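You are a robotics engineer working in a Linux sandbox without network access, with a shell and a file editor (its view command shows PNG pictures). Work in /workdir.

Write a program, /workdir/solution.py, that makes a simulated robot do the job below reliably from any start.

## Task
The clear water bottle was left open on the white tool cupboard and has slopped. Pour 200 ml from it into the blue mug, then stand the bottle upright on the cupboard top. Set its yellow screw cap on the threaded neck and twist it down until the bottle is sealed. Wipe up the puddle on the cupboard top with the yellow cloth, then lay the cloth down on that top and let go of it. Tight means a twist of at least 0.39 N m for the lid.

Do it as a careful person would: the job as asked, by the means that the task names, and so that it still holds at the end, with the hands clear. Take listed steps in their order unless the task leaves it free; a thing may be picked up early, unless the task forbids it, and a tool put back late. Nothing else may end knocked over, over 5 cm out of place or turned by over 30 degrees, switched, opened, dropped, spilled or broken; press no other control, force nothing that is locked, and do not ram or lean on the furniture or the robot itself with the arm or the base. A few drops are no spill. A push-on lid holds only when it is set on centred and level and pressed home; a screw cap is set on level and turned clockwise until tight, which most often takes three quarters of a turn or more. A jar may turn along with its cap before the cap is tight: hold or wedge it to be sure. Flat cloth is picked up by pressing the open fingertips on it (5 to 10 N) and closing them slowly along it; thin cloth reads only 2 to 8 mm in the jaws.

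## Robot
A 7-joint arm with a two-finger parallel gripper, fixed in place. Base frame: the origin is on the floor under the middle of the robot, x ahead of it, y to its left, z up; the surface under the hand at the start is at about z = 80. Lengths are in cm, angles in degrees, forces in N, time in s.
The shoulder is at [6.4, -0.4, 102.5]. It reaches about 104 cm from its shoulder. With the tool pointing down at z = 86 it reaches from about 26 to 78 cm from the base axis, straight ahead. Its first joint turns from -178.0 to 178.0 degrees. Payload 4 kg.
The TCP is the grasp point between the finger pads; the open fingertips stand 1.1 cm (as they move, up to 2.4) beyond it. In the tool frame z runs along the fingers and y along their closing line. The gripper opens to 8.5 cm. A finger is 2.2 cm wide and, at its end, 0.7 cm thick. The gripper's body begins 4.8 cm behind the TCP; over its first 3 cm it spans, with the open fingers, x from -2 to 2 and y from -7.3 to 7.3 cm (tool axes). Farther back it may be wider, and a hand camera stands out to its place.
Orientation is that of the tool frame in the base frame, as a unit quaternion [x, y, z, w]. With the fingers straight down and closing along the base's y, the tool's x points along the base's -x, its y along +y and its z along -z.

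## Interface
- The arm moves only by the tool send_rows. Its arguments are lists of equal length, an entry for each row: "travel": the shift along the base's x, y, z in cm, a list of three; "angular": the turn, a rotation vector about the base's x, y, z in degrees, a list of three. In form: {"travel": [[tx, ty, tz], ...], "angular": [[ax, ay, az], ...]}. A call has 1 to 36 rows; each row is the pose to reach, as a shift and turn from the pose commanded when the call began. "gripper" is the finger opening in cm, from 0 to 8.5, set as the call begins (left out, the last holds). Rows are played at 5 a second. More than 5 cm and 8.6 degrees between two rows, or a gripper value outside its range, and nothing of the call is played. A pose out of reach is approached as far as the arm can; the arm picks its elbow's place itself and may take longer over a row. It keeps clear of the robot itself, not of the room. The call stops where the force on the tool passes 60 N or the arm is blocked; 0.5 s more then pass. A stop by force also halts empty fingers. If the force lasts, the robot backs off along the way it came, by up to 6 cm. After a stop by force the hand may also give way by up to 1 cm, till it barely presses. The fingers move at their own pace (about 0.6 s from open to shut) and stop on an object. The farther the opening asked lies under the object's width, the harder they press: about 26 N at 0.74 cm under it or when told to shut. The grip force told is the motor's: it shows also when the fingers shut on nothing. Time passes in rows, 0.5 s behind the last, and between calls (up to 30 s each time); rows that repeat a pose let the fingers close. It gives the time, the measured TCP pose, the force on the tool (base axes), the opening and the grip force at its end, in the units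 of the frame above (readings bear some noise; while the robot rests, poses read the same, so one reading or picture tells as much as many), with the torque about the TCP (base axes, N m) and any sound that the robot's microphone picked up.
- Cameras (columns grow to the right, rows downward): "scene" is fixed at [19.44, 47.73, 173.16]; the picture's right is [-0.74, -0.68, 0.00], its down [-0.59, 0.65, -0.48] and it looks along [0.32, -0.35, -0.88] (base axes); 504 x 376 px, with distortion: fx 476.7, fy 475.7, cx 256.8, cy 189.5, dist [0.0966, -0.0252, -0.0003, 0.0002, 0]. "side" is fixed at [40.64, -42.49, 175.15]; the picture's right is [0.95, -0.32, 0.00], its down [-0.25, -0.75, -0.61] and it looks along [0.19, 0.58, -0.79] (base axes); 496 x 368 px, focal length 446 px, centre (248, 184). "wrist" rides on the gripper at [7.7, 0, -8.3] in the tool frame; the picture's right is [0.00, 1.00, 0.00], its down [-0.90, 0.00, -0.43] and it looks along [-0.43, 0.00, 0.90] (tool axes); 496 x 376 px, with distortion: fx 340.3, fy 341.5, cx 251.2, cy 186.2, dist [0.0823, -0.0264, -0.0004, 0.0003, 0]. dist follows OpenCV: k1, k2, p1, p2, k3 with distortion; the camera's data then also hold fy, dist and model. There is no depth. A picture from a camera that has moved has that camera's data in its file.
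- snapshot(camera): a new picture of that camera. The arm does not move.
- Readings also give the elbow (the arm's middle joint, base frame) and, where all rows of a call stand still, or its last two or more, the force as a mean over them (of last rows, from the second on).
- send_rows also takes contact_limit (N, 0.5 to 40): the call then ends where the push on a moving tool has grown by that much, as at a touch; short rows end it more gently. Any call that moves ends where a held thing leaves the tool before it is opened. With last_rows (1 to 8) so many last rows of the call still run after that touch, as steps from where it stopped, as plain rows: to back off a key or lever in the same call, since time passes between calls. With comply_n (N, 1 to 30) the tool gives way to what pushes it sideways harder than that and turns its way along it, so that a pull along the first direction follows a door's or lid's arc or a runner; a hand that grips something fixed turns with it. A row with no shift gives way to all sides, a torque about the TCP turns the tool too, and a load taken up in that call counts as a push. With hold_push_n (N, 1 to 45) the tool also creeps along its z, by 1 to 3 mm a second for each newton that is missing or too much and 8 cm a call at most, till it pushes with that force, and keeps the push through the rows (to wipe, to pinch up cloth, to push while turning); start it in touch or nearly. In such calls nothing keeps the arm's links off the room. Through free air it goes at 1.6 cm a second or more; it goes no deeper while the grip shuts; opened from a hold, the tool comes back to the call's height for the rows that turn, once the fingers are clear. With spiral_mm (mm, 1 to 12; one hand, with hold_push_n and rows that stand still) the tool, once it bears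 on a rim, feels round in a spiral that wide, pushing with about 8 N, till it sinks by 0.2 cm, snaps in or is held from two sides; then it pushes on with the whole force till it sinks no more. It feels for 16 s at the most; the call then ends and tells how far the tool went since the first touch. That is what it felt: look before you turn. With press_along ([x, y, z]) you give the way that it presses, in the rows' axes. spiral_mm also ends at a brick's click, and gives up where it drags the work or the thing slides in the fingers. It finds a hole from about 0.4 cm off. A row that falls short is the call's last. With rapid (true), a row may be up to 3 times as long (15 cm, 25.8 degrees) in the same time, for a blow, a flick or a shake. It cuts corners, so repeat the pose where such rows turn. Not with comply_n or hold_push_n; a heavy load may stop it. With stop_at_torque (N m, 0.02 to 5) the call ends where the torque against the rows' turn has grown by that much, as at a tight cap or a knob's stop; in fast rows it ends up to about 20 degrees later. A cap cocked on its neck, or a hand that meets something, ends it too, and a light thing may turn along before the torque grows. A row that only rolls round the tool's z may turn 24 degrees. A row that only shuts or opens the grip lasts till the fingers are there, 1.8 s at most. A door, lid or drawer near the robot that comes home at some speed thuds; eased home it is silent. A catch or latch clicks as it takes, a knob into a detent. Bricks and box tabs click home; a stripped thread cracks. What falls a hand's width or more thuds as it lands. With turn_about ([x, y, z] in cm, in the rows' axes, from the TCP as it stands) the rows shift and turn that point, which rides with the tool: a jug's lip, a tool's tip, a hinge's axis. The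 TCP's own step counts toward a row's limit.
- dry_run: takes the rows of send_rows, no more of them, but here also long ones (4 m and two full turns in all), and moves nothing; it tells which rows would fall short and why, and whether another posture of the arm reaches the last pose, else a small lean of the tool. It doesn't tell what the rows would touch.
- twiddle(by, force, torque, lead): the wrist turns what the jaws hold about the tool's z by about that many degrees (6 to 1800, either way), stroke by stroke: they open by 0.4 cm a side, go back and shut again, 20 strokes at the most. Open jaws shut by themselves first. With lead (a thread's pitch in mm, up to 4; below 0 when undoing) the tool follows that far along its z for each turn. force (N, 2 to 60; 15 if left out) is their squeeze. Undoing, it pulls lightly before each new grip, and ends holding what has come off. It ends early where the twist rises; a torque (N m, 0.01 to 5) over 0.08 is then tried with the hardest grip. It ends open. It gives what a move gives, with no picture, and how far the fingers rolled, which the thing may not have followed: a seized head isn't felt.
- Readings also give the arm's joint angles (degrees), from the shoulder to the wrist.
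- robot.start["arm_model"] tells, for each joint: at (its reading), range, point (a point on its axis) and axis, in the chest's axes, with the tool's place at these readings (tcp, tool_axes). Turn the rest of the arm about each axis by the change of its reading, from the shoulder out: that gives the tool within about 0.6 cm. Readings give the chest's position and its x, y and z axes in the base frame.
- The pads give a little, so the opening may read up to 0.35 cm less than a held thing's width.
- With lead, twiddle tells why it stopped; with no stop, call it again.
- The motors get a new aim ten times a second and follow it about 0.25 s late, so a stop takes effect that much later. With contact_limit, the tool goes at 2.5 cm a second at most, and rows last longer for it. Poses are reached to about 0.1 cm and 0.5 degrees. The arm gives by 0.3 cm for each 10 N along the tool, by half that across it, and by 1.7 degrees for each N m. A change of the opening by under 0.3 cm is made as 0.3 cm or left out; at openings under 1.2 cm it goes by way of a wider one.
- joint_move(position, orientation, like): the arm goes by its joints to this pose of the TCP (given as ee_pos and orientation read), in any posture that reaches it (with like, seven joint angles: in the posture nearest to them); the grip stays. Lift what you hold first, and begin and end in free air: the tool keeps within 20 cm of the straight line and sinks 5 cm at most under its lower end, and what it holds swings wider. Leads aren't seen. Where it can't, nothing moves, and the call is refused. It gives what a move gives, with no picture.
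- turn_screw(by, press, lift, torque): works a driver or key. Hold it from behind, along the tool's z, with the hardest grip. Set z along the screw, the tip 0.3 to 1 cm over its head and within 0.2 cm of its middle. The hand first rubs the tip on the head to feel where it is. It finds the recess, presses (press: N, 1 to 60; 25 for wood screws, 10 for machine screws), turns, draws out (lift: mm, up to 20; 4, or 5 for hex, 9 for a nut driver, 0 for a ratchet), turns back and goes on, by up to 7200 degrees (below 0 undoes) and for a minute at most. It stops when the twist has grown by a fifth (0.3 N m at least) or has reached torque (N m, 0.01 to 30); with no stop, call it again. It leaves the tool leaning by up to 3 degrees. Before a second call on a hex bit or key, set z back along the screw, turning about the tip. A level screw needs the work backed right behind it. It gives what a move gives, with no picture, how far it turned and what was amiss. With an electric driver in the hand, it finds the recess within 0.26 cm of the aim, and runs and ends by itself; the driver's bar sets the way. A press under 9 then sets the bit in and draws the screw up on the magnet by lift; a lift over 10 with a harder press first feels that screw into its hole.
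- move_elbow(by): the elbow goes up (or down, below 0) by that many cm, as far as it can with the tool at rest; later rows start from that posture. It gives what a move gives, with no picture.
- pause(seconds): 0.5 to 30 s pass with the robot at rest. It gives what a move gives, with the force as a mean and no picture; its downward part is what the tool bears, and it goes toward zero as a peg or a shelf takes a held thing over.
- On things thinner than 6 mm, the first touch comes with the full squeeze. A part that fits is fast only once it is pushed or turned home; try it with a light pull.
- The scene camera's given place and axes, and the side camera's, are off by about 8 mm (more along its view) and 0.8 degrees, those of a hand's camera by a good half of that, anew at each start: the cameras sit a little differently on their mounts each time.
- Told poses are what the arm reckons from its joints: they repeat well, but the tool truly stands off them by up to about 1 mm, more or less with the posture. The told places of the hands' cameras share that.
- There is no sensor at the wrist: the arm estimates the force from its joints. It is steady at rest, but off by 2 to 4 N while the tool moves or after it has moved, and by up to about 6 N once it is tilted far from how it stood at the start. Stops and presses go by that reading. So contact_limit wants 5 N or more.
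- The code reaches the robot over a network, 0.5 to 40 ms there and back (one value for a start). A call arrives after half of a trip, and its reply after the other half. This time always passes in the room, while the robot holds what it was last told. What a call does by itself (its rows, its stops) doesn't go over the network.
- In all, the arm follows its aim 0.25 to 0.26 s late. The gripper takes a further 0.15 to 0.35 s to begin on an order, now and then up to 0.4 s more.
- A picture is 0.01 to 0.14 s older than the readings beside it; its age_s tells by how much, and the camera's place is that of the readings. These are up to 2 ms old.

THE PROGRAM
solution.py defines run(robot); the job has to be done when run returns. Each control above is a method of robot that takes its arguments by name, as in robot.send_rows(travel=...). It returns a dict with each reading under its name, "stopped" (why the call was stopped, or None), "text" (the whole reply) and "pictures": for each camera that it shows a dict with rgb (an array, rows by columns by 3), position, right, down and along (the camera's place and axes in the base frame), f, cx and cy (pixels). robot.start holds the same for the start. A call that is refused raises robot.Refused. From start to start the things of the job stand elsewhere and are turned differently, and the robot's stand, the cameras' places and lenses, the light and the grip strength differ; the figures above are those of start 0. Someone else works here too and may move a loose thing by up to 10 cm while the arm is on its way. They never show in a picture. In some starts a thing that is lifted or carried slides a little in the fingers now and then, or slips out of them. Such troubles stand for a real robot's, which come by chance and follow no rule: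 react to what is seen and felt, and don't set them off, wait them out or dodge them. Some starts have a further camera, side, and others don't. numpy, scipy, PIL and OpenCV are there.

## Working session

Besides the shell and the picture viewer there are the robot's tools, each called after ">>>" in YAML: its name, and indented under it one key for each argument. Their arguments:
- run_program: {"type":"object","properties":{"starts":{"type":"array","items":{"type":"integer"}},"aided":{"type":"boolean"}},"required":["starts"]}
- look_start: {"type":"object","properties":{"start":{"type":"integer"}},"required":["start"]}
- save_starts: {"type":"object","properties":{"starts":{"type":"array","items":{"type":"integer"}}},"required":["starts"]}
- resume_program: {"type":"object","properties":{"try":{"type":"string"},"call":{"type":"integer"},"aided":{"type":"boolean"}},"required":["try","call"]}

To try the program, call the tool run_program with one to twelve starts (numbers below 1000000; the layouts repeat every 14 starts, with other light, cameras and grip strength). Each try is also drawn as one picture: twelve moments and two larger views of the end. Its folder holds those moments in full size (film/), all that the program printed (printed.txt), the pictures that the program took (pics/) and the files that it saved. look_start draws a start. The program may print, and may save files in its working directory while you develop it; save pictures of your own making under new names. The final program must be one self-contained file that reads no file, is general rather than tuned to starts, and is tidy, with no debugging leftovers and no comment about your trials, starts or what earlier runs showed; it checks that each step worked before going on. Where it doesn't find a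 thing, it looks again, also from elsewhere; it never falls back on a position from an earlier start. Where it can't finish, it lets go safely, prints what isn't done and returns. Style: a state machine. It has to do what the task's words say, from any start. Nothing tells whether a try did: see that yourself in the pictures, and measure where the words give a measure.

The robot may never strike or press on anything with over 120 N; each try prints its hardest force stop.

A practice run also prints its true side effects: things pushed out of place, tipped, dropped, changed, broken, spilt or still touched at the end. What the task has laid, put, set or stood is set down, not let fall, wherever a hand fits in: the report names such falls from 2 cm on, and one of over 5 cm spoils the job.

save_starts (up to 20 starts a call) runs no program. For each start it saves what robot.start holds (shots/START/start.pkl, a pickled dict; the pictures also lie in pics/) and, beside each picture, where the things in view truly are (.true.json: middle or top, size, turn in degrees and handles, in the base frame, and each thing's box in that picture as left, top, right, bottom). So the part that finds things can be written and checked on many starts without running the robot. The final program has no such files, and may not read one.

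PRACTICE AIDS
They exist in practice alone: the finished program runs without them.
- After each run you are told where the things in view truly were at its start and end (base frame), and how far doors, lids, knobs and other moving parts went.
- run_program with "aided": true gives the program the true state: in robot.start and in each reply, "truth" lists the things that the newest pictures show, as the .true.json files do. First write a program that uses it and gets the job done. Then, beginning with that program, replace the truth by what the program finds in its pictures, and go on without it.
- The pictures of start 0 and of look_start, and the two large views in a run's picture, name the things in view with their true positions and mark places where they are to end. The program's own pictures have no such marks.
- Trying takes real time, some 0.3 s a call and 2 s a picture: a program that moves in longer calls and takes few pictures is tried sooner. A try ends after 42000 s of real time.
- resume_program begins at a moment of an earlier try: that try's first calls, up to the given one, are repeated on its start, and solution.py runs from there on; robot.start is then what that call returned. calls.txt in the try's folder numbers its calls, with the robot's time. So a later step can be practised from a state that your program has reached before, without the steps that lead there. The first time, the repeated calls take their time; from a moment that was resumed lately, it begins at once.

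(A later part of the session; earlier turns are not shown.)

```bash
cd /workdir; cat src/p2_vision.py src/p3_eyes.py
```

```text
from p1_core import *


# -------------------------------------------------------------------- seeing

class View:
    """A picture with its camera (x right, y down, z along) and its colours."""

    def __init__(self, picture):
        axes = np.column_stack([picture["right"], picture["down"], picture["along"]])
        self.told = Pose(np.array(picture["position"], float), Rotation.from_matrix(axes).as_matrix())
        self.camera = self.told
        self.lens = np.array([[picture["f"], 0, picture["cx"]],
                              [0, picture.get("fy", picture["f"]), picture["cy"]], [0, 0, 1]], float)
        self.distortion = np.array(picture.get("dist", np.zeros(5)), float)
        rgb = np.asarray(picture["rgb"], np.float32) + 4
        grey = rgb[(rgb.min(2) > 0.7 * rgb.max(2)) & (rgb.min(2) > 60) & (rgb.max(2) < 254)]
        cast = np.median(grey / grey.mean(1, keepdims=True), axis=0) if len(grey) > 500 else np.ones(3)
        self.rgb = rgb / cast.astype(np.float32)
        red, green, blue = self.rgb.transpose(2, 0, 1)
        brightest = np.maximum(self.rgb.max(2), 45)
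        self.yellow = np.clip(((np.minimum(red, green) - blue) / brightest - 0.2) / 0.25, 0, 1)
        self.blue = np.clip(((blue - np.maximum(red, 0.7 * green)) / brightest - 0.25) / 0.25, 0, 1)
        self.light = np.log(self.rgb.mean(2))
        self.tint = np.log((green + blue) / (2 * red))  # water is a little blue-green
        self.clear = np.ones(red.shape, np.float32)  # 0 where the hand is in the way
        self.found = {}  # name -> place of each thing that shows

    def project(self, points):
        """Pixels of points in the base frame; far outside for what is beside or behind the camera."""
        x, y, z = np.moveaxis(self.camera.to_local(points), -1, 0)
        outside = np.hypot(x, y) > 1.3 * z
        x, y = x / np.maximum(z, 1e-6), y / np.maximum(z, 1e-6)
        k1, k2, p1, p2, k3 = self.distortion
        r2 = np.minimum(x * x + y * y, 2.0)
        gain = 1 + r2 * (k1 + r2 * (k2 + r2 * k3))
        column = x * gain + 2 * p1 * x * y + p2 * (r2 + 2 * x * x)
        row = y * gain + 2 * p2 * x * y + p1 * (r2 + 2 * y * y)
        pixels = np.stack([column, row], -1) * np.diag(self.lens)[:2] + self.lens[:2, 2]
        return np.where(outside[..., None], np.clip(pixels * 3, -3000, 3000) - (z <= 0)[..., None] * 9000, pixels)

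    def slopes(self, pixels):
        """Rays through pixels in the camera's axes, each with z = 1."""
        flat = cv2.undistortPoints(np.array(pixels, float).reshape(-1, 1, 2), self.lens, self.distortion)[:, 0]
        return np.column_stack([flat, np.ones(len(flat))])

    def on_level(self, pixels, height):
        """Where the rays through pixels meet a level above the cupboard top."""
        rays = self.slopes(pixels) @ self.camera.R.T
        return self.camera.p + rays * ((TOP + height - self.camera.p[2]) / rays[:, 2:])

    def sample(self, image, points):
        """An image's values at a table of points, NaN where they do not show."""
        pixels = self.project(points).astype(np.float32)
        return cv2.remap(np.where(self.clear > 0, image, np.float32(np.nan)), pixels[..., 0], pixels[..., 1],
                         cv2.INTER_LINEAR, borderValue=np.nan)

    def paint(self, points):
        """Mask of the convex body with these corners."""
        mask = np.zeros(self.clear.shape, np.uint8)
        hull = cv2.convexHull(np.round(self.project(points) * 16).astype(np.int32))
        return cv2.fillConvexPoly(mask, hull, 255, cv2.LINE_AA, 4).astype(np.float32) / 255

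    def hide_fingers(self, tool, opening):
        half, tip = opening / 2, fingertip(opening)
        for side in (-1, 1):
            corners = [(x * wide, side * (half + y), z) for x in (-1, 1)
                       for wide, z, out in ((1.5, tip + 0.3, 1.2), (1.7, -1.5, 2.4), (2.2, -3.0, 2.8))
                       for y in (-0.35, out)]
            self.clear[self.paint(tool.to_base(corners)) > 0] = 0


# Round things: colour, radius, heights of the coloured part's foot and top, radius of the opening on top.
Shape = namedtuple("Shape", "colour radius low high mouth")
SHAPES = dict(
    cap=Shape("yellow", CAP_RADIUS - 0.03, 0.0, CAP_HEIGHT - 0.05, 0.0),
    bottle=Shape("yellow", 1.55, 19.6, 20.05, 1.2),  # the ring round its neck
    mug=Shape("blue", MUG_RADIUS, 0.2, MUG_HEIGHT, 3.6),
    tape=Shape("blue", TAPE_RADIUS, 0.0, TAPE_HEIGHT, 4.1))
CAPPED = Shape("yellow", CAP_RADIUS - 0.03, 19.6, CAP_SEAT + CAP_HEIGHT - 0.05, 0.0)


def match_shape(view, shape, foot):
    """Slides a round thing's outline over its colour; gives how well it fits and where its foot is."""
    middle = (shape.low + shape.high) / 2
    colour = getattr(view, shape.colour) * view.clear
    for reach in (0.8, 0.25, 0.1):
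        anchor = view.project(at_height(foot, middle))
        size = view.lens[0, 0] * shape.radius / np.linalg.norm(at_height(foot, middle) - view.camera.p)
        ends = np.vstack([circle(at_height(foot, height), shape.radius) for height in (shape.low, shape.high)])
        body = view.paint(ends)
        if not 3 < size < 150 or body.sum() < 20:
            return 0.0, foot
        coloured = body * (1 - view.paint(circle(at_height(foot, shape.high), shape.mouth)) * (shape.mouth > 0))
        width = 2 * int(max(2, size / 4)) + 1
        around = cv2.dilate(body, cv2.getStructuringElement(cv2.MORPH_ELLIPSE, (width, width))) - coloured
        x, y, w, h = cv2.boundingRect(np.uint8(coloured + around > 0))
        pad = int(max(3, reach * size))
        window = np.pad(colour, pad)[y:y + h + 2 * pad, x:x + w + 2 * pad]
        fits = cv2.matchTemplate(cv2.GaussianBlur(window, (0, 0), 1.2),
                                 (coloured - around)[y:y + h, x:x + w], cv2.TM_CCORR)
        foot = at_height(view.on_level(anchor + peak(fits) - pad, middle)[0], 0)
    pixels = view.project(ends)
    whole = (pixels > 1).all() and (pixels < np.array(colour.shape[::-1]) - 2).all()
    if not whole or (coloured * view.clear).sum() < 0.93 * coloured.sum():
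        return 0.0, foot
    return (colour * coloured).sum() / coloured.sum() - 1.5 * (colour * around).sum() / around.sum(), foot


def peak(scores):
    """Column and row of the highest score, to a fraction of a cell."""
    row, column = np.array(np.unravel_index(scores[1:-1, 1:-1].argmax(), np.subtract(scores.shape, 2))) + 1
    lines = scores[row, column - 1:column + 2], scores[row - 1:row + 2, column]
    return np.array([column, row]) + [np.clip((c - a) / max(4 * b - 2 * a - 2 * c, 1e-6), -1, 1) for a, b, c in lines]


def blobs(mask, least):
    """Outlines of a mask's patches of at least so many pixels, the largest first."""
    outlines, _ = cv2.findContours(np.uint8(mask), cv2.RETR_EXTERNAL, cv2.CHAIN_APPROX_NONE)
    sized = [(cv2.contourArea(cv2.convexHull(outline)), outline[:, 0]) for outline in outlines]
    return [outline for area, outline in sorted(sized, key=lambda pair: -pair[0]) if area >= least]


def area_of(outline):
    return cv2.contourArea(outline[:, :2].astype(np.float32))


def middle_of(outline):
    moments = cv2.moments(outline[:, :2].astype(np.float32))
    return np.array([moments["m10"] / moments["m00"], moments["m01"] / moments["m00"], TOP])


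def furniture_marks(gap):
    """Pairs of points on the furniture, so far apart, of which the first looks darker than the second."""
    left, right, front, high = CABINET_LEFT, CABINET_RIGHT, CABINET_FRONT, CABINET_HEIGHT
    pairs = []

    def add(start, end, count, dark, bright):
        pairs.extend((point + dark, point + bright) for point in np.linspace(start, end, count))

    half = gap / 2
    for side in (-1, 1):
        add((side * HALF_WIDTH, -17, 0), (side * HALF_WIDTH, 10, 0), 7, (side * half, 0, 0), (-side * half, 0, 0))
    add((-37, HALF_DEPTH, 0), (left - 2, HALF_DEPTH, 0), 16, (0, min(half, 1), 0), (0, -half, 0))
    drawers = (right - left - 0.9) / 4, (high - 0.5) / 3
    if gap > 1.5:
        add((-37, -HALF_DEPTH - 2, 0), (37, -HALF_DEPTH - 2, 0), 16, (0, -half, 0), (0, half, 0))
        add((left + 2, front, 0), (right - 2, front, 0), 12, (0, 0, 3.5), (0, -gap, 0))
        add((left + 2, front, high), (right - 2, front, high), 12, (0, 0, -4.5), (0, gap, 0))
        for u, out in ((left, -1), (right, 1)):
            add((u, front, 4), (u, front, high - 5), 8, (-3 * out, 0, 0), (half * out, 0, 0))
        for column, row in product(range(4), range(3)):
            u, h = left + 0.45 + (column + 0.5) * drawers[0], row * drawers[1]
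            add((u, front, h), (u, front, h), 1, (0, -0.8, 5.3), (0, 0, 7.6))
        return np.array(pairs)
    for side in (-1, 1):
        add((-37, -HALF_DEPTH - 0.1, 0), (37, -HALF_DEPTH - 0.1, 0), 24, (0, 0, 0), (0, side * gap, 0))
        for column, row in product(range(5), range(3)):
            u, h = left + 0.45 + column * drawers[0], row * drawers[1]
            if 0 <= column + side / 2 <= 4:
                add((u, front, h + 1.8), (u, front, h + 4.2), 2, (side * gap, 0, 0), (0, 0, 0))
        for column, row in product(range(4), range(4)):
            u, h = left + 0.45 + (column + 0.5) * drawers[0], 0.25 + row * drawers[1]
            if 0 <= row + side / 2 <= 3:
                add((u - 3.6, front, h), (u + 3.6, front, h), 2, (0, 0, side * gap), (0, 0, 0))
    return np.array(pairs)


def furniture_scores(views, marks, places, blur):
    """How well the furniture's marks show for each of its places (x, y, heading)."""
    total = np.zeros(len(places))
    for view in views:
        light = cv2.GaussianBlur(view.light, (0, 0), blur)
        for index in np.array_split(np.arange(len(places)), len(places) // 1500 + 1):
            points = marks.reshape(-1, 3) @ rotation(UP, places[index, 2]).transpose(0, 2, 1)
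            points += np.column_stack([places[index, :2], np.full(len(index), TOP)])[:, None]
            seen = view.sample(light, points)
            total[index] += np.nansum(np.tanh((seen[:, 1::2] - seen[:, ::2]) / 0.25), axis=1)
    return total / len(marks)


def refine_furniture(views, place, stages):
    """Narrows the furniture's place down on ever finer grids of (gap of the marks, step, blur)."""
    grid = np.array(list(product(range(-3, 4), repeat=3)), float) * [1, 1, 1.6]
    for gap, step, blur in stages:
        places = place + grid * step
        scores = furniture_scores(views, furniture_marks(gap), places, blur)
        place = places[scores.argmax()]
    return place, scores.max()


def search_furniture(views, cloth):
    """The furniture's place, given a point on its top and that its front faces the robot."""
    u, v, heading = np.array(list(product(np.arange(-34, 35, 2.0), np.arange(-14, 15, 2.0), range(0, 360, 4)))).T
    turns = rotation(UP, heading)
    middles = cloth - u[:, None] * turns[:, :, 0] - v[:, None] * turns[:, :, 1]
    facing = (middles[:, :2] * turns[:, :2, 1]).sum(1) > HALF_DEPTH + 10
    places = np.column_stack([middles[:, :2], heading])[facing]
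    scores = furniture_scores(views, furniture_marks(4.0), places, 3.0)
    refined = [refine_furniture(views, places[i], [(2.0, 0.6, 1.5)]) for i in np.argsort(-scores)[:12]]
    return max(refined, key=lambda pair: pair[1])
from p2_vision import *


class Eyes:
    """Takes pictures and keeps the room up to date. The sightings of things that
    stand still also tell how the hand camera really sits on its mount."""

    def __init__(self, robot, arm, room):
        self.robot, self.arm, self.room = robot, arm, room
        self.shapes = dict(SHAPES)
        self.fixed = {name: View(picture) for name, picture in robot.start["pictures"].items() if name != "wrist"}
        self.error = np.zeros(6)  # shift and turn of the hand camera, in its own axes
        self.views = []
        self.tracks = []  # one for each stay of a thing at one place
        self.current = {}  # name -> its present track
        first = self._hand_view(robot.start["pictures"]["wrist"])
        self.mount = Pose(arm.pose.to_local(first.told.p), arm.pose.R.T @ first.told.R)

    def _hand_view(self, picture):
        view = View(picture)
        view.camera = self._corrected(view.told, self.error)
        view.hide_fingers(self.arm.pose, self.arm.width)
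        self.views.append(view)
        return view

    @staticmethod
    def _corrected(told, error):
        return Pose(told.to_base(error[:3]), told.R @ Rotation.from_rotvec(error[3:], degrees=True).as_matrix())

    def pose_for(self, target, heading, pitch, distance, roll=0.0):
        """Tool pose from which the camera sees a target a little above the picture's middle."""
        along = direction(heading, pitch)
        x, y, z = pointing(heading, pitch + 6).T
        axes = rotation(along, roll) @ np.column_stack([y, -x, z]) @ self.mount.R.T
        return Pose(target - distance * along - axes @ self.mount.p, axes)

    def snap(self):
        return self._hand_view(self.robot.snapshot(camera="wrist")["pictures"]["wrist"])

    def look(self, skip=()):
        """Takes a picture with the hand camera and notes the things in it."""
        view = self.snap()
        self.note(view, skip)
        return view

    def note(self, view, skip=()):
        for name, foot in self._round_things(view, skip).items():
            shape = self.shapes[name]
            anchor = at_height(foot, (shape.low + shape.high) / 2)
            track = self.current.get(name)
            if track is None or apart(track["anchor"], foot) > 0.4 + 0.025 * np.linalg.norm(anchor - view.camera.p):
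                track = self.current[name] = dict(anchor=anchor, sightings=[])
                self.tracks.append(track)
            track["sightings"].append((view.told, unit(view.camera.to_local(anchor))))
            view.found[name] = foot
        self._adjust()
        if "mug" in view.found:
            self._note_handle(view)
        if "cloth" not in skip:
            self._note_cloth(view)

    def forget(self, name):
        """Drops what is known of a thing's place."""
        for table in (self.current, self.room.places, self.room.outlines):
            table.pop(name, None)

    def _round_things(self, view, skip):
        matches = []
        for colour in ("yellow", "blue"):
            for outline in blobs(getattr(view, colour) * view.clear > 0.4, 25)[:8]:
                centre = (outline.min(0) + outline.max(0)) / 2
                for name, shape in self.shapes.items():
                    if shape.colour != colour or name in skip:
                        continue
                    guess = view.on_level(centre, (shape.low + shape.high) / 2)[0]
                    depth = view.camera.to_local(guess)[2]
                    width = np.ptp(outline, axis=0).max() * depth / view.lens[0, 0] / (2 * shape.radius)
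                    if 0.6 < width < 2.2 and self.room.on_top(guess, -4.0):
                        matches.append((*match_shape(view, shape, guess), name, centre))
        things, used = {}, []
        for fit, foot, name, centre in sorted(matches, key=lambda match: -match[0]):
            if fit > 0.3 and name not in things and not any(centre is other for other in used):
                things[name] = foot
                used.append(centre)
        return things

    def _adjust(self):
        """Fits the camera's mounting error and the things' places to all sightings."""
        if not self.tracks:
            return
        index, told, rays = zip(*[(i, told, ray) for i, track in enumerate(self.tracks)
                                  for told, ray in track["sightings"]])
        eyes, axes = np.array([pose.p for pose in told]), np.array([pose.R for pose in told])
        anchors = np.array([track["anchor"] for track in self.tracks])

        def misses(guess):
            anchors[:, :2] = guess[6:].reshape(-1, 2)
            offsets = np.einsum("nij,ni->nj", axes, anchors[list(index)] - eyes) - guess[:3]
            offsets = offsets @ Rotation.from_rotvec(guess[3:6], degrees=True).as_matrix()
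            noise = 0.04 + 0.0015 * offsets[:, 2:]
            return np.concatenate([(np.cross(offsets, rays) / noise).ravel(), guess[:3] / 0.4, guess[3:6] / 0.4])

        fit = least_squares(misses, np.concatenate([self.error, anchors[:, :2].ravel()]), loss="soft_l1", f_scale=2)
        self.error = fit.x[:6]
        for track, place in zip(self.tracks, fit.x[6:].reshape(-1, 2)):
            track["anchor"][:2] = place
        for view in self.views:
            view.camera = self._corrected(view.told, self.error)
        self.room.places.update({name: at_height(track["anchor"], 0) for name, track in self.current.items()})

    def _note_handle(self, view):
        """Votes for the heading of the mug's handle: blue beside the mug's own outline."""
        foot = self.room.places["mug"]
        body = view.paint(np.vstack([circle(at_height(foot, h), MUG_RADIUS + 0.4) for h in (0, MUG_HEIGHT)]))
        headings = np.arange(0, 360, 10)
        bow = [(5.0, 8.0), (6.2, 7.6), (7.1, 6.4), (7.2, 5.0), (6.5, 3.6), (5.2, 2.7)]
        points = np.array([[at_height(foot + out * direction(heading), h) for out, h in bow] for heading in headings])
        votes = np.nansum(view.sample((view.blue - 0.5) * (1 - body), points), axis=1)
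        track = self.current["mug"]
        track["votes"] = track.get("votes", 0) + votes + (np.roll(votes, 1) + np.roll(votes, -1)) / 2
        self.room.handle = headings[track["votes"].argmax()]

    def _note_cloth(self, view):
        """Takes the cloth's outline from a picture that shows all of it."""
        outlines = blobs(view.yellow * view.clear > 0.5, 1500)
        if outlines:
            inner = cv2.erode(view.clear, np.ones((5, 5)), borderValue=0)
            outline = view.on_level(cv2.approxPolyDP(outlines[0], 1.5, True)[:, 0], 0.4)
            if (len(outline) > 2 and area_of(outline) > 50 and self.room.on_top(middle_of(outline))
                    and inner[outlines[0][:, 1], outlines[0][:, 0]].mean() > 0.93):
                self.room.outlines["cloth"] = outline
                view.found["cloth"] = middle_of(outline)

    def guess_cupboard(self):
        """Places the cupboard roughly, from the first pictures; False if they show no cloth to start from."""
        views = [*self.fixed.values(), *self.views]
        outlines = [view.on_level(outline, 0.4) for view in views for outline in blobs(view.yellow > 0.5, 400)[:1]]
        outlines = [outline for outline in outlines if 100 < area_of(outline) < 900]
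        if not outlines:
            return False
        self._place_cupboard(search_furniture(views, middle_of(max(outlines, key=area_of)))[0])
        return True

    def fit_cupboard(self):
        """Places the cupboard closely, from the hand camera's pictures; gives how well it fits."""
        rough = np.array([*self.room.frame.p[:2], self.room.ahead - 90])
        place, fit = refine_furniture(self.views, rough, [(4.0, 1.0, 4.0), (2.0, 0.5, 2.5), (0.9, 0.3, 1.5),
                                                          (0.7, 0.12, 1.0), (0.7, 0.04, 1.0)])
        self._place_cupboard(place)
        return fit

    def _place_cupboard(self, place):
        self.room.frame = Pose(at_height(place, 0), rotation(UP, place[2]))

    def watch_fixed(self):
        """New pictures from the fixed cameras."""
        return {name: View(self.robot.snapshot(camera=name)["pictures"][name]) for name in self.fixed}


# ------------------------------------------------------------------- pouring

# Inner radius of the bottle by height.
BORE_HEIGHTS = [0.3, 0.9, 13.8, 15.1, 17.0, 18.6, 19.2, BOTTLE_HEIGHT]
BORE_RADII = [2.5, 2.95, 2.95, 2.48, 1.78, 1.2, 1.1, 1.08]


def bottle_volume(level, tilt=0.0):
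    """Water (ml) under a level, taken from the middle of the foot, in a bottle tilted so far."""
    height, slice_ = np.linspace(BORE_HEIGHTS[0], BOTTLE_HEIGHT, 210, retstep=True)
    radius, tilt = np.interp(height, BORE_HEIGHTS, BORE_RADII), np.radians(max(tilt, 1.0))
    cut = np.clip((np.asarray(level)[..., None] - height * np.cos(tilt)) / np.sin(tilt) / radius, -1, 1)
    return (radius ** 2 * (np.pi - np.arccos(cut) + cut * np.sqrt(1 - cut * cut))).sum(-1) * slice_


class Flow:
    """Reckons how much has run out of the bottle.

    It follows many guesses of the first fill and of the true tilt through a model of
    the flow over the lip, and weighs them by how the bottle gets lighter. The force
    reading is steady only while the arm rests, so each rest has an offset of its own.
    """
    DISCHARGE = 0.62
    LAG = 0.25  # of the arm behind its rows
    ROW = 0.2  # seconds
    BACK = 5.0  # degrees a row, turning back

    def __init__(self, fill, doubt):
        tilts, volumes, heads = np.arange(30, 121, 1.0), np.arange(0, 561, 4.0), np.linspace(0, 8, 81)
        across, strip = np.linspace(0, 2 * BORE_RADII[-1], 40, retstep=True)
        widths = 2 * np.sqrt(np.maximum(across * (2 * BORE_RADII[-1] - across), 0))
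        table = []
        for tilt, sine, cosine in zip(tilts, np.sin(np.radians(tilts)), np.cos(np.radians(tilts))):
            speeds = np.sqrt(2 * 981 * np.maximum(heads[:, None] - across * sine, 0))
            held = bottle_volume(BOTTLE_HEIGHT * cosine - BORE_RADII[-1] * sine + heads, tilt)
            table.append(np.interp(volumes, held, self.DISCHARGE * speeds @ widths * strip))
        self.rate = RegularGridInterpolator((tilts, volumes), table, bounds_error=False, fill_value=0.0)
        fills, self.skews = np.array(list(product(np.linspace(-3, 3, 61), np.linspace(-2, 2, 9)))).T
        self.misfit = fills ** 2 + (self.skews / 0.7) ** 2
        self.first = np.clip(fill + doubt * fills, 0, 550)
        self.left = self.first.copy()
        self.time, self.tilt, self.rests = 0.0, 0.0, []

    def _mean(self, values):
        misfit = self.misfit.copy()
        for rest in filter(None, self.rests):
            misfit += np.var(rest, axis=0) * len(rest) / 2.0 ** 2
        return np.average(values, weights=np.exp((misfit.min() - misfit) / 2))

    @property
    def poured(self):
        return self._mean(self.first - self.left)

    def _drain(self, left, skews, times, tilts):
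        """What is left after the tilt has followed that course."""
        moments, step = np.linspace(times[0], times[-1], int((times[-1] - times[0]) / 0.05) + 2, retstep=True)
        for tilt in np.interp(moments[:-1] + step / 2, times, tilts):
            left = left - step * self.rate(np.column_stack([tilt + skews, left]))
        return left

    def turned(self, rows, tilt, time):
        """Notes a call that turned the bottle to this tilt over so many rows, and ended then."""
        end = time - 0.5 + self.LAG
        times = [self.time, max(self.time, end - rows * self.ROW), end, time]
        self.left = self._drain(self.left, self.skews, times, [self.tilt, self.tilt, tilt, tilt])
        self.time, self.tilt = time, tilt
        self.rests.append([])

    def weighed(self, upward_force, time):
        """Notes the mean force over a short rest that ended then."""
        for moment in (time - 0.25, time):
            self.left = self._drain(self.left, self.skews, [self.time, moment], [self.tilt] * 2)
            self.time = moment
            if moment < time:
                self.rests[-1].append(upward_force / 0.00981 + self.left)

    def outcome(self, tilt, rows, wait):
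        """Total poured if the bottle is turned to this tilt, kept there and turned back."""
        times = np.cumsum([0, self.LAG, rows * self.ROW, wait, 25 / self.BACK * self.ROW])
        left = self._drain(np.array([self._mean(self.left)]), np.array([self._mean(self.skews)]),
                           times, [self.tilt, self.tilt, tilt, tilt, tilt - 25])
        return self._mean(self.first) - left[0]

    def safe_tilt(self):
        """A tilt at which no water reaches the lip yet."""
        most = self._mean(self.left) + 2.5 * np.sqrt(self._mean((self.left - self._mean(self.left)) ** 2))
        return max(tilt for tilt in range(30, 80) if tilt == 30 or self.rate([tilt + 6, most])[0] == 0)
```

```bash
cd /workdir; cat src/p4_job.py
```

```text
from p3_eyes import *


# ------------------------------------------------------------------- the job

GRASP_HEIGHT = 9.5  # of the TCP on the bottle
CARRY_HEIGHT = 2.0  # of the bottle's foot
CAP_OPENING = 5.0
CLOTH_OPENING = 6.5
WEDGE_TILT = 40.0
WEDGE_TWIST = 36.0


def bottle_balls(tool, foot, heights=(3, 7, 11, 13, 17, 20.5)):
    """Balls round the upright bottle, in the frame of the tool that holds it."""
    return np.array([[*tool.to_local(foot + h * UP), np.interp(h, [13, 19], [BOTTLE_RADIUS, 1.6])] for h in heights])


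def cap_grip(under, heading, lean, tip_height):
    """Tool pose with the pads on a cap, given the middle of the cap's underside."""
    axes = pointing(heading, 90 - lean)
    off_middle = 0.45 * np.sin(np.radians(lean)) * axes[:, 0]
    return Pose(under + tip_height * UP - fingertip(2 * CAP_RADIUS) * axes[:, 2] + off_middle, axes)


def dense(poses):
    return [poses[0], *through(poses)]


class Job:
    """The state machine. Each state is a method that returns the next one, or None at the end."""
    VISITS = 6

    def __init__(self, robot):
        self.robot = robot
        self.arm = Arm(robot)
        self.kinematics = Kinematics(robot.start)
        self.room = Room()
        self.planner = Planner(self.kinematics, self.room)
        self.eyes = Eyes(robot, self.arm, self.room)
        self.to_do = ["pour the water", "stand the bottle up", "seal the bottle", "wipe up the puddle",
                      "lay the cloth down"]
        self.held = None  # name of what is in the fingers
        self.grip_pitch = 0.0
        self.flow = None
        self.to_pour = TARGET_ML
        self.cap_plan = None
        self.cap_in_hand = None

    def run(self):
        state, visits = self.survey, Counter()
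        try:
            while state:
                visits[state.__name__] += 1
                if visits[state.__name__] > self.VISITS:
                    raise Stuck(f"{state.__name__.replace('_', ' ')} keeps failing")
                state = state()
        except (Stuck, self.robot.Refused) as trouble:
            self.give_up(trouble)

    def finished(self, step):
        if step in self.to_do:
            self.to_do.remove(step)

    def give_up(self, trouble):
        print(f"Stopped: {trouble}. Not done: {', '.join(self.to_do)}.")

    # ---------------------------------------------------- getting about, looking

    def travel(self, plan, what, opening=None):
        """Takes the empty hand to where a plan begins."""
        if plan is None:
            raise Stuck(f"the arm finds no way to {what}")
        route = self.planner.joint_route(self.arm.joints, plan.joints, self.arm.width)
        poses = [*map(self.kinematics.pose, route[:-1]), plan.path[0]]
        for pose, joints in zip(poses, route):
            if not self.arm.swing(pose, joints):
                raise Stuck(f"the arm was stopped on its way to {what}")
        if opening is not None and abs(opening - self.arm.width) > 0.3:
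            self.arm.grip(opening, rows=2)

    def look_at(self, target, distance, turn=-15, pitch=60, roll=0):
        """Looks at a point from about that direction, turned so far left of straight at the wall."""
        def plan(more_turn, more_pitch, farther):
            heading, reach = self.room.ahead + turn + more_turn, distance + farther
            if self.room.in_sight(target - reach * direction(heading, pitch + more_pitch), target):
                pose = self.eyes.pose_for(target, heading, pitch + more_pitch, reach, roll)
                return self.planner.rate([pose], 8.5, penalty=abs(more_turn) / 90 + abs(more_pitch) / 30 + farther / 20)
            return None

        options = product(range(-60, 61, 15), (-16, -8, 0, 8), (0, 6, 12))
        self.travel(best(plan(*option) for option in options), "a place to look from", 8.5)
        return self.eyes.look()

    def search(self, name):
        """Looks for a thing where it was last, then all over the top."""
        known = {**self.room.places, **{key: middle_of(outline) for key, outline in self.room.outlines.items()}}
        height = dict(bottle=14.0, mug=5.0).get(name, 0.0)
        spots = [(known[name] + height * UP, 50 if name == "cloth" else 38, -20)] if name in known else []
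        spots += [(self.room.point(u, v, height / 2), 52, turn)
                  for u, v, turn in ((-22, 2, 0), (-2, -8, -30), (-18, 8, -50), (-26, -8, 20), (18, -8, -45))]
        for spot in spots:
            if name in self.look_at(*spot).found:
                return
        raise Stuck(f"the {name} is nowhere to be seen")

    def bottle_pose(self, foot, heading):
        """Tool pose with the upright bottle in the hand."""
        return Pose(foot + GRASP_HEIGHT * UP, pointing(heading, self.grip_pitch))

    def carry_plan(self, path, load, skip):
        """Plans from the present pose onto a path, directly or over the open part of the top."""
        here = self.arm.pose
        ways = [[]] + [[Pose(at_height(self.room.point(u, v), here.p[2] - TOP), path[0].R)]
                       for u, v in ((-20, -2), (-28, -8), (-14, -10))]
        plans = []
        for way in ways:
            plans.append(self.planner.rate(dense([here, *way, path[0]]) + path[1:], self.arm.width, skip, load,
                                           (self.arm.bend,), penalty=0.2 * len(way), detail=way))
            if plans[0] and plans[0].cost < 0.4:
                break
        return best(plans)

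    # ------------------------------------------------------------------ survey

    def survey(self):
        """Finds the cupboard and the things on it."""
        if not self.eyes.guess_cupboard():
            raise Stuck("the cupboard is nowhere to be seen")
        for u, v, h, distance, turn, pitch, roll in ((-20, 2, 3, 52, -5, 60, 0), (3, -6, 0, 44, -35, 64, 0),
                                                     (-19, 10, 10, 36, -45, 58, -90)):
            self.look_at(self.room.point(u, v, h), distance, turn, pitch, roll)
            fit = self.eyes.fit_cupboard()
        self.eyes.note(self.eyes.views[0])
        fit = self.eyes.fit_cupboard()
        if fit < 0.3:
            return self.survey
        for name in ("mug", "bottle", "cap", "cloth"):
            if name not in (*self.room.places, *self.room.outlines):
                self.search(name)
        return self.take_bottle

    # ----------------------------------------------------------------- pouring

    def grasp_plan(self):
        def plan(turn, pitch, opening):
            heading = self.room.ahead + turn
            grasp = Pose(at_height(self.room.places["bottle"], GRASP_HEIGHT), pointing(heading, pitch))
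            back = -direction(heading)
            poses = [grasp.moved(10 * back + 8 * UP), grasp.moved(5.5 * back), grasp]
            return self.planner.rate(dense(poses), opening, ("bottle",), detail=(poses, pitch, opening),
                                     penalty=abs(turn + 15) / 300 + (pitch - 10) / 40 + (8.5 - opening) / 2)

        return best(plan(*option) for option in product(range(-88, 73, 8), (10, 18), (8.5, 7.5)))

    def take_bottle(self):
        arm, aimed_at = self.arm, self.room.places["bottle"]
        plan = self.grasp_plan()
        self.travel(plan, "grasp the bottle", plan and plan.detail[2])
        if "bottle" not in self.eyes.look().found:
            self.search("bottle")
            return self.take_bottle
        shift = self.room.places["bottle"] - aimed_at
        if np.linalg.norm(shift) > 0.5:
            return self.take_bottle
        (start, before, grasp), self.grip_pitch, opening = plan.detail
        before, grasp = before.moved(shift), grasp.moved(shift)
        arm.move(before)
        arm.move(grasp, grasp, step=1.2)
        arm.grip(5.3, rows=5)
        if not 5.55 < arm.width < 6.4:
            arm.grip(opening)
            arm.move(before, start)
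            self.search("bottle")
            return self.take_bottle
        view = self.eyes.snap()
        if self.flow is None:
            self.flow = Flow(*self.eyes.fill_of_bottle(view, self.room.places["bottle"]))
        self.held = "bottle"
        self.eyes.forget("bottle")
        arm.move(grasp.moved(CARRY_HEIGHT * UP), before.moved(CARRY_HEIGHT * UP), step=1.0)
        return self.pour

    def pour_pose(self, heading, side, tilt):
        """Tool pose with the bottle tilted to one side and its lip led over the mug."""
        towards = direction(heading + 90 * side)
        short = np.interp(tilt, [0, 55, 72], [11.5, 2.0, 0.8])
        height = np.interp(tilt, [0, 30, 60, 75, 82, 90, 100],
                           [BOTTLE_HEIGHT + CARRY_HEIGHT, 21.2, 15.7, 13.1, 12.1, 11.2, 10.6])
        lip = at_height(self.room.places["mug"] - short * towards, height)
        upright = self.bottle_pose(lip - BOTTLE_HEIGHT * UP - LIP_RADIUS * towards, heading)
        return upright.turned(np.cross(UP, towards), tilt, lip)

    def pour_plan(self):
        load = bottle_balls(self.arm.pose, self.arm.pose.p - GRASP_HEIGHT * UP)
        plans = []
        for turn, side in product(range(-70, 41, 10), (1, -1)):
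            heading = self.room.ahead + turn
            towards = direction(heading + 90 * side)
            tilting = [self.pour_pose(heading, side, tilt) for tilt in range(0, 101, 10)]
            over_handle = max(0.0, -towards @ direction(self.room.handle)) ** 6
            tip = self.planner.rate(tilting, self.arm.width, ("mug",), load, (self.arm.bend,),
                                    penalty=0.3 * over_handle + abs(turn + 20) / 300)
            peek = self.bottle_pose(at_height(self.room.places["mug"] - 18 * direction(heading) - 14 * towards,
                                              CARRY_HEIGHT), heading)
            if tip and self.room.on_top(peek.p, 2.5):
                way = self.carry_plan(dense([peek, tilting[0]]), load, ())
                plans.append(way and way._replace(cost=way.cost + tip.cost, detail=([*way.detail, peek], heading, side)))
        return best(plans)

    def pour(self):
        arm, aimed_at = self.arm, self.room.places["mug"]
        plan = self.pour_plan()
        if plan is None:
            raise Stuck("the arm finds no way to pour")
        way, heading, side = plan.detail
        arm.move(*way, step=1.5)
        if "mug" not in self.eyes.look(skip=("bottle", "cloth")).found:
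            return self.stand_bottle
        if apart(self.room.places["mug"], aimed_at) > 1.0:
            return self.pour
        safe = self.flow.safe_tilt()
        arm.move(self.pour_pose(heading, side, 0), step=1.5)
        arm.play([self.pour_pose(heading, side, tilt) for tilt in np.linspace(3, safe, 22)])
        self.eyes.watch_fixed()
        tilt = self.meter_out(lambda angle: self.pour_pose(heading, side, angle), safe)
        arm.play([self.pour_pose(heading, side, angle) for angle in np.linspace(tilt, 0, 18)])
        return self.stand_bottle

    def meter_out(self, pose_at, tilt):
        """Tips the bottle in a few brisk steps, weighing it between them; gives the tilt it ends at."""
        arm, flow = self.arm, self.flow
        upright = pose_at(0).R.T @ UP

        def turn(tilts, rows):
            arm.play([pose_at(angle) for angle in tilts])
            flow.turned(rows, np.degrees(np.arccos((arm.pose.R @ upright)[2])), arm.time)
            return tilts[-1]

        def rows_to(goal):
            return max(2, int(np.ceil((goal - tilt) / 4)))

        flow.time, flow.tilt, weighings = arm.time, tilt, 3
        for _ in range(25):
            if flow.outcome(flow.tilt, 0, 1.1) > self.to_pour:
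                break
            if weighings >= 3 and tilt < 104 and flow.outcome(flow.tilt, 0, 3.5) < self.to_pour:
                amount = min(self.to_pour, flow.poured + (75 if flow.poured < 30 else 135))
                goal = next((goal for goal in np.arange(tilt + 1, 105, 0.5)
                             if flow.outcome(goal, rows_to(goal), 3.8) > amount), 105)
                tilt, weighings = turn(np.linspace(tilt, goal, rows_to(goal) + 1)[1:], rows_to(goal)), 0
            else:
                arm.rest()
                flow.weighed(arm.force[2], arm.time)
                weighings += 1
        wait = min(range(7), key=lambda rows: abs(flow.outcome(flow.tilt, 0, rows * flow.ROW) - self.to_pour))
        return turn([tilt] * wait + [tilt - flow.BACK * row for row in range(1, 7)], 6)

    def bottle_spots(self):
        """Bare places for the bottle, best first: near the corner, in easy reach, with room to turn the hand."""
        room, spots = self.room, []
        for u, v in product(np.arange(-33, 10, 1.0), np.arange(-13, 13, 1.0)):
            spot = room.point(u, v)
            free = room.free_radius(spot)
            if free > 3.3:
                elbow_room = room.distance(at_height(spot, 25), ("top", *room.places))
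                cost = (apart(spot, room.point(CABINET_LEFT - 12, WALL - 12)) / 30 + max(0, 4.5 - free) / 2
                        + max(0, apart(spot, self.kinematics.shoulder) - 61) / 25 + max(0, 12 - elbow_room) / 5
                        + max(0, 15 - apart(spot, room.places["cap"])) / 4)
                spots.append((cost, spot))
        return sorted(spots, key=lambda pair: pair[0])

    def stand_plan(self):
        load = bottle_balls(self.arm.pose, self.arm.pose.p - GRASP_HEIGHT * UP)
        chosen = None
        for cost, spot in self.bottle_spots()[:60]:
            if chosen and cost > chosen.cost - 0.25:
                break
            for heading in self.room.ahead + np.arange(-60, 31, 15):
                down = self.bottle_pose(spot, heading)
                clear = down.moved(-6 * direction(heading))
                leave = self.planner.rate(dense([down, clear, clear.moved(-4 * direction(heading) + 8 * UP)]), 8.5,
                                          bends=(self.arm.bend,))
                way = leave and self.carry_plan([down.moved(CARRY_HEIGHT * UP)], load, ())
                turn = np.linalg.norm(turn_between(self.arm.pose.R, down.R))
                chosen = best([chosen, way and Plan(cost + way.cost + leave.cost + turn / 400, None, leave.path,
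                                                    way.detail)])
        return chosen

    def stand_bottle(self):
        arm, plan = self.arm, self.stand_plan()
        if plan is None:
            raise Stuck("there is no place to stand the bottle")
        arm.move(*plan.detail, plan.path[0].moved(CARRY_HEIGHT * UP), step=1.5)
        self.set_down(plan.path[0].p[2])
        arm.grip(8.5)
        self.held = None
        self.room.places["bottle"] = at_height(plan.path[0].p, 0)
        arm.play(through([arm.pose, *plan.path[1:]], 2.0))
        if "bottle" not in self.eyes.look().found:
            self.search("bottle")
        self.finished("stand the bottle up")
        return self.check_mug

    def set_down(self, height):
        """Lowers what is held until it bears, at a little under that height of the TCP at the latest."""
        arm = self.arm
        for _ in range(3):
            before = arm.force[2]
            if not arm.touch((height - 0.25 - arm.pose.p[2]) * UP, limit=6) or arm.pose.p[2] < height + 0.2:
                return
            if arm.force[2] - before > 5:
                return

    def check_mug(self):
        for turn in (0, -35):
            self.look_at(at_height(self.room.places["mug"], 7), 22, turn, 66)
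        self.finished("pour the water")
        return self.take_cap

    # ----------------------------------------------------------------- capping

    def stroke_plan(self, lean, bends=(1, -1)):
        """The best stroke for running the cap down with the tool leaning so far."""
        def plan(turn, span):
            under = at_height(self.room.places["bottle"], CAP_SEAT + 0.2)
            grip = cap_grip(under, self.room.ahead + turn + span / 2, lean, 0.25)
            path = [grip.moved(6.5 * UP), grip, *arc(grip, -UP, span, under, 15)]
            return self.planner.rate(path, CAP_OPENING, ("bottle", "cap"), bends=bends,
                                     penalty=(110 - span) / 150 + lean / 40 + abs(turn + 30) / 900,
                                     detail=(self.room.ahead + turn + span / 2, lean, span))

        return best(plan(*option) for option in product(range(-180, 180, 15), (110, 80, 55)))

    def pick_cap_plan(self):
        plans = []
        for lean in (0, 10, 20, 30):
            stroke = self.stroke_plan(lean, (1,))
            if stroke is None:
                continue
            for turn in range(-120, 121, 20):
                tip_height = 0.2 + 1.1 * np.sin(np.radians(lean))
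                grip = cap_grip(self.room.places["cap"], stroke.detail[0] + turn, lean, tip_height)
                high = Pose(at_height(grip.p, stroke.path[0].p[2] - TOP), grip.R)
                pick = self.planner.rate(dense([grip.moved(7 * UP), grip, high]), CAP_OPENING, ("cap",), bends=(1,))
                way = pick and self.planner.rate(dense([high, stroke.path[0]]), 3.2, ("cap",), bends=(1,))
                if way:
                    plans.append(pick._replace(cost=stroke.cost + pick.cost + way.cost + abs(turn) / 900,
                                               detail=(grip, high, stroke.detail)))
            if plans and best(plans).cost < (lean + 10) / 40:
                break
        return best(plans)

    def take_cap(self):
        arm, aimed_at = self.arm, self.room.places["cap"]
        plan = self.pick_cap_plan()
        self.travel(plan, "pick the cap up", CAP_OPENING)
        if "cap" not in self.eyes.look().found:
            self.search("cap")
            return self.take_cap
        shift = self.room.places["cap"] - aimed_at
        if np.linalg.norm(shift) > 1.0:
            return self.take_cap
        grip, high, self.cap_plan = plan.detail
        grip = grip.moved(shift)
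        arm.move(grip.moved(1.5 * UP), grip.moved(0.5 * UP), grip, grip, step=2.0)
        arm.settle_at(grip)
        arm.grip(2.5)
        if not 2.85 < arm.width < 3.45:
            arm.grip(CAP_OPENING)
            arm.move(plan.path[0])
            self.search("cap")
            return self.take_cap
        self.cap_in_hand = arm.pose.to_local(self.room.places["cap"]) * [1, 0, 1]
        self.eyes.snap()
        self.held = "cap"
        self.eyes.forget("cap")
        arm.move(grip.moved(2 * UP), high)
        return self.set_cap

    def over_neck(self, height):
        """Tool pose that holds the cap's underside at that height on the bottle's axis."""
        heading, lean, _ = self.cap_plan
        axes = pointing(heading, 90 - lean)
        return Pose(at_height(self.room.places["bottle"], height) - axes @ self.cap_in_hand, axes)

    def set_cap(self):
        arm = self.arm
        arm.move(self.over_neck(CAP_SEAT + 6.7))
        self.eyes.look(skip=("cap",))
        near = self.over_neck(BOTTLE_HEIGHT + 0.6)
        arm.move(near, near, step=1.5)
        arm.settle_at(near, 0.07)
        arm.touch(-2.0 * UP, step=0.15)
        arm.press(8, -UP)
        self.cap_height = arm.pose.to_base(self.cap_in_hand)[2] - TOP
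        self.held = None
        return self.thread_cap

    def unload(self, along):
        """Takes the push along a direction off, so that the hand stays put when it opens."""
        for _ in range(4):
            push = -self.arm.force @ along
            if push < 3.5:
                return
            self.arm.play([self.arm.pose.moved(-0.045 * push * along)] * 2)

    def thread_cap(self):
        """Runs the cap down stroke by stroke. Once it seats, the bottle merely turns along."""
        arm, (heading, lean, span) = self.arm, self.cap_plan
        axis = at_height(self.room.places["bottle"], CAP_SEAT + 0.15)
        strokes = int(np.ceil(400 / span))
        for stroke in range(strokes):
            arm.grip(0, rows=3)
            arm.press(8, -UP, rows=4)
            self.z0 = arm.pose.p[2]
            arm.press(8, -UP, arc(arm.pose, -UP, span, axis))
            self.z1 = arm.pose.p[2]
            self.unload(-UP)
            arm.grip(4.6, rows=2)
            if stroke < strokes - 1:
                start = cap_grip(axis, heading, lean, 0.25)
                arm.play([*arc(start, -UP, span, axis)[::-1], start, start])
        arm.move(arm.pose.moved(6 * UP))
        self.eyes.shapes["bottle"] = CAPPED
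        self.eyes.current.pop("bottle")
        return self.tighten_cap

    def wedge_plan(self):
        """Plans the grip on the cap and the way into the corner, with the twist at its end."""
        room, foot = self.room, self.room.places["bottle"]
        under = at_height(foot, CAP_SEAT)
        plans = []
        for skew, slide in product((0, -10, 10, -20, 20), (4, 7, 10, 13, 16)):
            inwards = room.ahead - 45 + skew
            away = -direction(inwards)
            pivot = room.point(CABINET_LEFT - 2.6, WALL - 2.2) + FOOT_RADIUS * np.cos(np.radians(WEDGE_TILT)) * away
            start = pivot + (slide - FOOT_RADIUS) * away
            track = np.linspace(pivot + 2 * away, start + FOOT_RADIUS * away, 8)
            if min(room.free_radius(point, ("bottle",)) for point in track[:-2]) < 3.2:
                continue
            if room.free_radius(track[-1], ("bottle",)) < 0.8:
                continue
            for lean in (0, 12, 22, 32):
                grip = cap_grip(under, inwards + WEDGE_TWIST / 2, lean, 0.1)
                stood = grip.moved(start - foot)
                tilting = arc(stood, np.cross(UP, away), WEDGE_TILT, start + FOOT_RADIUS * away, 2.5)
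                wedged = tilting[-1].moved(-slide * away)
                axis = direction(inwards, 90 - WEDGE_TILT)
                path = (dense([grip.moved(6 * UP), grip, stood]) + tilting[3::4] + through([tilting[-1], wedged])
                        + arc(wedged, axis, WEDGE_TWIST, wedged.to_base(grip.to_local(under)), 12))
                plan = self.planner.rate(path, 4.0, ("bottle",), bottle_balls(grip, foot, (6, 10, 13)),
                                         penalty=lean / 40 + abs(skew) / 25 + apart(start, foot) / 30,
                                         detail=(grip, stood, tilting, away, slide))
                plans.append(plan)
        return best(plans)

    def tighten_cap(self):
        arm, aimed_at = self.arm, self.room.places["bottle"]
        plan = self.wedge_plan()
        self.travel(plan, "wedge the bottle in the corner", 4.6)
        self.eyes.look(skip=("cap",))
        grip, stood, tilting, away, slide = plan.detail
        on_axis = grip.to_local(at_height(aimed_at, CAP_SEAT))
        down = grip.R.T @ -UP
        grip = grip.moved(self.room.places["bottle"] - aimed_at)
        arm.move(grip.moved(1.5 * UP), grip, grip, step=1.5)
        arm.settle_at(grip)
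        arm.grip(0)
        squeeze = arm.squeeze
        self.eyes.snap()
        arm.move(grip.moved(1.2 * UP), step=0.4)
        self.eyes.snap()
        arm.move(stood.moved(1.2 * UP), step=1.2)
        arm.move(stood, step=0.4)
        arm.play(tilting)
        arm.touch(-(slide + 2.5) * away, limit=12, step=0.5)
        self.twist(on_axis, down, squeeze)
        self.unload(arm.pose.R @ down)
        back = arc(arm.pose, arm.pose.R @ down, -1, arm.pose.to_base(on_axis))
        turned = tilting[-1].R.T @ arm.pose.R
        shift = on_axis - turned @ on_axis
        def as_turned(pose):
            return Pose(pose.to_base(shift), pose.R @ turned)
        arm.move(as_turned(tilting[-1]), step=0.7)
        arm.play([as_turned(pose) for pose in [*tilting[::-1], stood]])
        self.eyes.snap()
        arm.touch(-1.2 * UP)
        arm.grip(4.8)
        arm.move(arm.pose.moved(6 * UP))
        self.room.places["bottle"] = at_height(stood.to_base(on_axis), 0)
        self.eyes.current.pop("bottle", None)
        self.eyes.look(skip=("cap",))
        self.finished("seal the bottle")
        return self.take_cloth

    def twist(self, on_axis, down, squeeze):
        """Turns the cap of the wedged bottle, pushing ever harder; gives the greatest twist felt."""
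        arm = self.arm
        pushes = min(0.9 * squeeze, 30) * np.array([0.9, 0.9, 0.95, 1.0, 1.05, 1.12])
        arm.press(pushes[0], arm.pose.R @ down, rows=12)
        idle, twists = arm.torque @ arm.pose.R @ down, []
        for push in pushes:
            axis = arm.pose.R @ down
            arm.press(push, axis, arc(arm.pose, axis, WEDGE_TWIST / len(pushes), arm.pose.to_base(on_axis), 1.0))
            twists.append(idle - arm.torque @ axis)
        self.twists = twists
        return max(twists)

    # ------------------------------------------------------------------ wiping

    def tips_at(self, point, height, heading, lean, opening=0.0):
        """Tool pose with the fingertips' lower edge that high over a point."""
        axes = pointing(heading, 90 - lean)
        return Pose(at_height(point, height + 1.1 * np.sin(np.radians(lean))) - fingertip(opening) * axes[:, 2], axes)

    def take_cloth(self):
        arm = self.arm
        self.search("cloth")
        middle = middle_of(self.room.outlines["cloth"])

        def plan(turn, lean):
            pinch = self.tips_at(middle, 0.5, self.room.ahead + turn, lean, CLOTH_OPENING)
            return self.planner.rate(dense([pinch.moved(12 * UP), pinch, pinch.moved(18 * UP)]), CLOTH_OPENING,
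                                     bends=(1,), penalty=lean / 20 + abs(turn + 90) / 200, detail=pinch)

        chosen = best(plan(*option) for option in product(range(-150, 91, 15), (0, 10, 20)))
        self.travel(chosen, "pick the cloth up", CLOTH_OPENING)
        pinch = chosen.detail
        arm.move(pinch.moved(2 * UP))
        arm.touch(-2.5 * UP, limit=5, step=0.2)
        arm.press(7, -UP, rows=5)
        for opening in (5.2, 3.9, 2.6, 1.3, 0):
            arm.press(7, -UP, rows=4, gripper=opening)
        self.held = "cloth"
        arm.move(arm.pose.moved(5 * UP), step=1.0)
        arm.move(pinch.moved(18 * UP), step=2.0)
        self.eyes.snap()
        self.room.outlines.pop("cloth")
        return self.wipe

    def lanes(self):
        """Ends of the strokes that cover the puddle, kept off the things beside it."""
        room = self.room
        local = room.frame.to_local(room.outlines["puddle"])
        low, high = local.min(0), local.max(0)
        ends = []
        for lane, v in enumerate(np.linspace(low[1] + 0.8, high[1] - 0.8, int((high[1] - low[1]) / 3) + 2)):
            points = [room.point(u, v) for u in np.arange(low[0] - 4, high[0] + 1.5, 0.5)]
            points = [point for point in points if room.free_radius(point, ("puddle",)) > 4.5]
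            ends += [points[0], points[-1]][::(-1) ** lane] if points else []
        return ends

    def wipe(self):
        arm, ends = self.arm, self.lanes()

        def plan(turn, lean):
            poses = [self.tips_at(end, 1.7, self.room.ahead + turn, lean) for end in ends]
            high = Pose(at_height(poses[0].p, arm.pose.p[2] - TOP), poses[0].R)
            return self.planner.rate(dense([arm.pose, high, *poses]), 0.7, bends=(arm.bend,),
                                     penalty=lean / 30 + abs(turn + 90) / 200, detail=(high, poses))

        chosen = best(plan(*option) for option in product(range(-150, 31, 15), (0, 10, 20, 30, 40)))
        if chosen is None:
            raise Stuck("the arm finds no way to wipe")
        high, poses = chosen.detail
        lifted = arm.pose
        arm.move(high, poses[0].moved(1.5 * UP), step=2.0)
        arm.press(7, -UP, rows=8)
        for goal in [*poses[1:], *poses[-2::-1]]:
            level = Pose(at_height(goal.p, arm.pose.p[2] - TOP), goal.R)
            arm.press(7, -UP, through([arm.pose, level], 0.9))
        arm.move(high, lifted, step=2.0)
        return self.lay_cloth

    def lay_cloth(self):
        arm = self.arm
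        arm.move(Pose(at_height(arm.pose.p, 5.5), arm.pose.R), step=1.5)
        arm.touch(-2.0 * UP, limit=5)
        arm.grip(6.0)
        arm.move(arm.pose.moved(15 * UP))
        self.held = None
        return self.check_top

    def check_top(self):
        self.search("cloth")
        self.look_at(middle_of(self.room.outlines["puddle"]), 36, -35, 64)
        return None


def run(robot):
    Job(robot).run()
```

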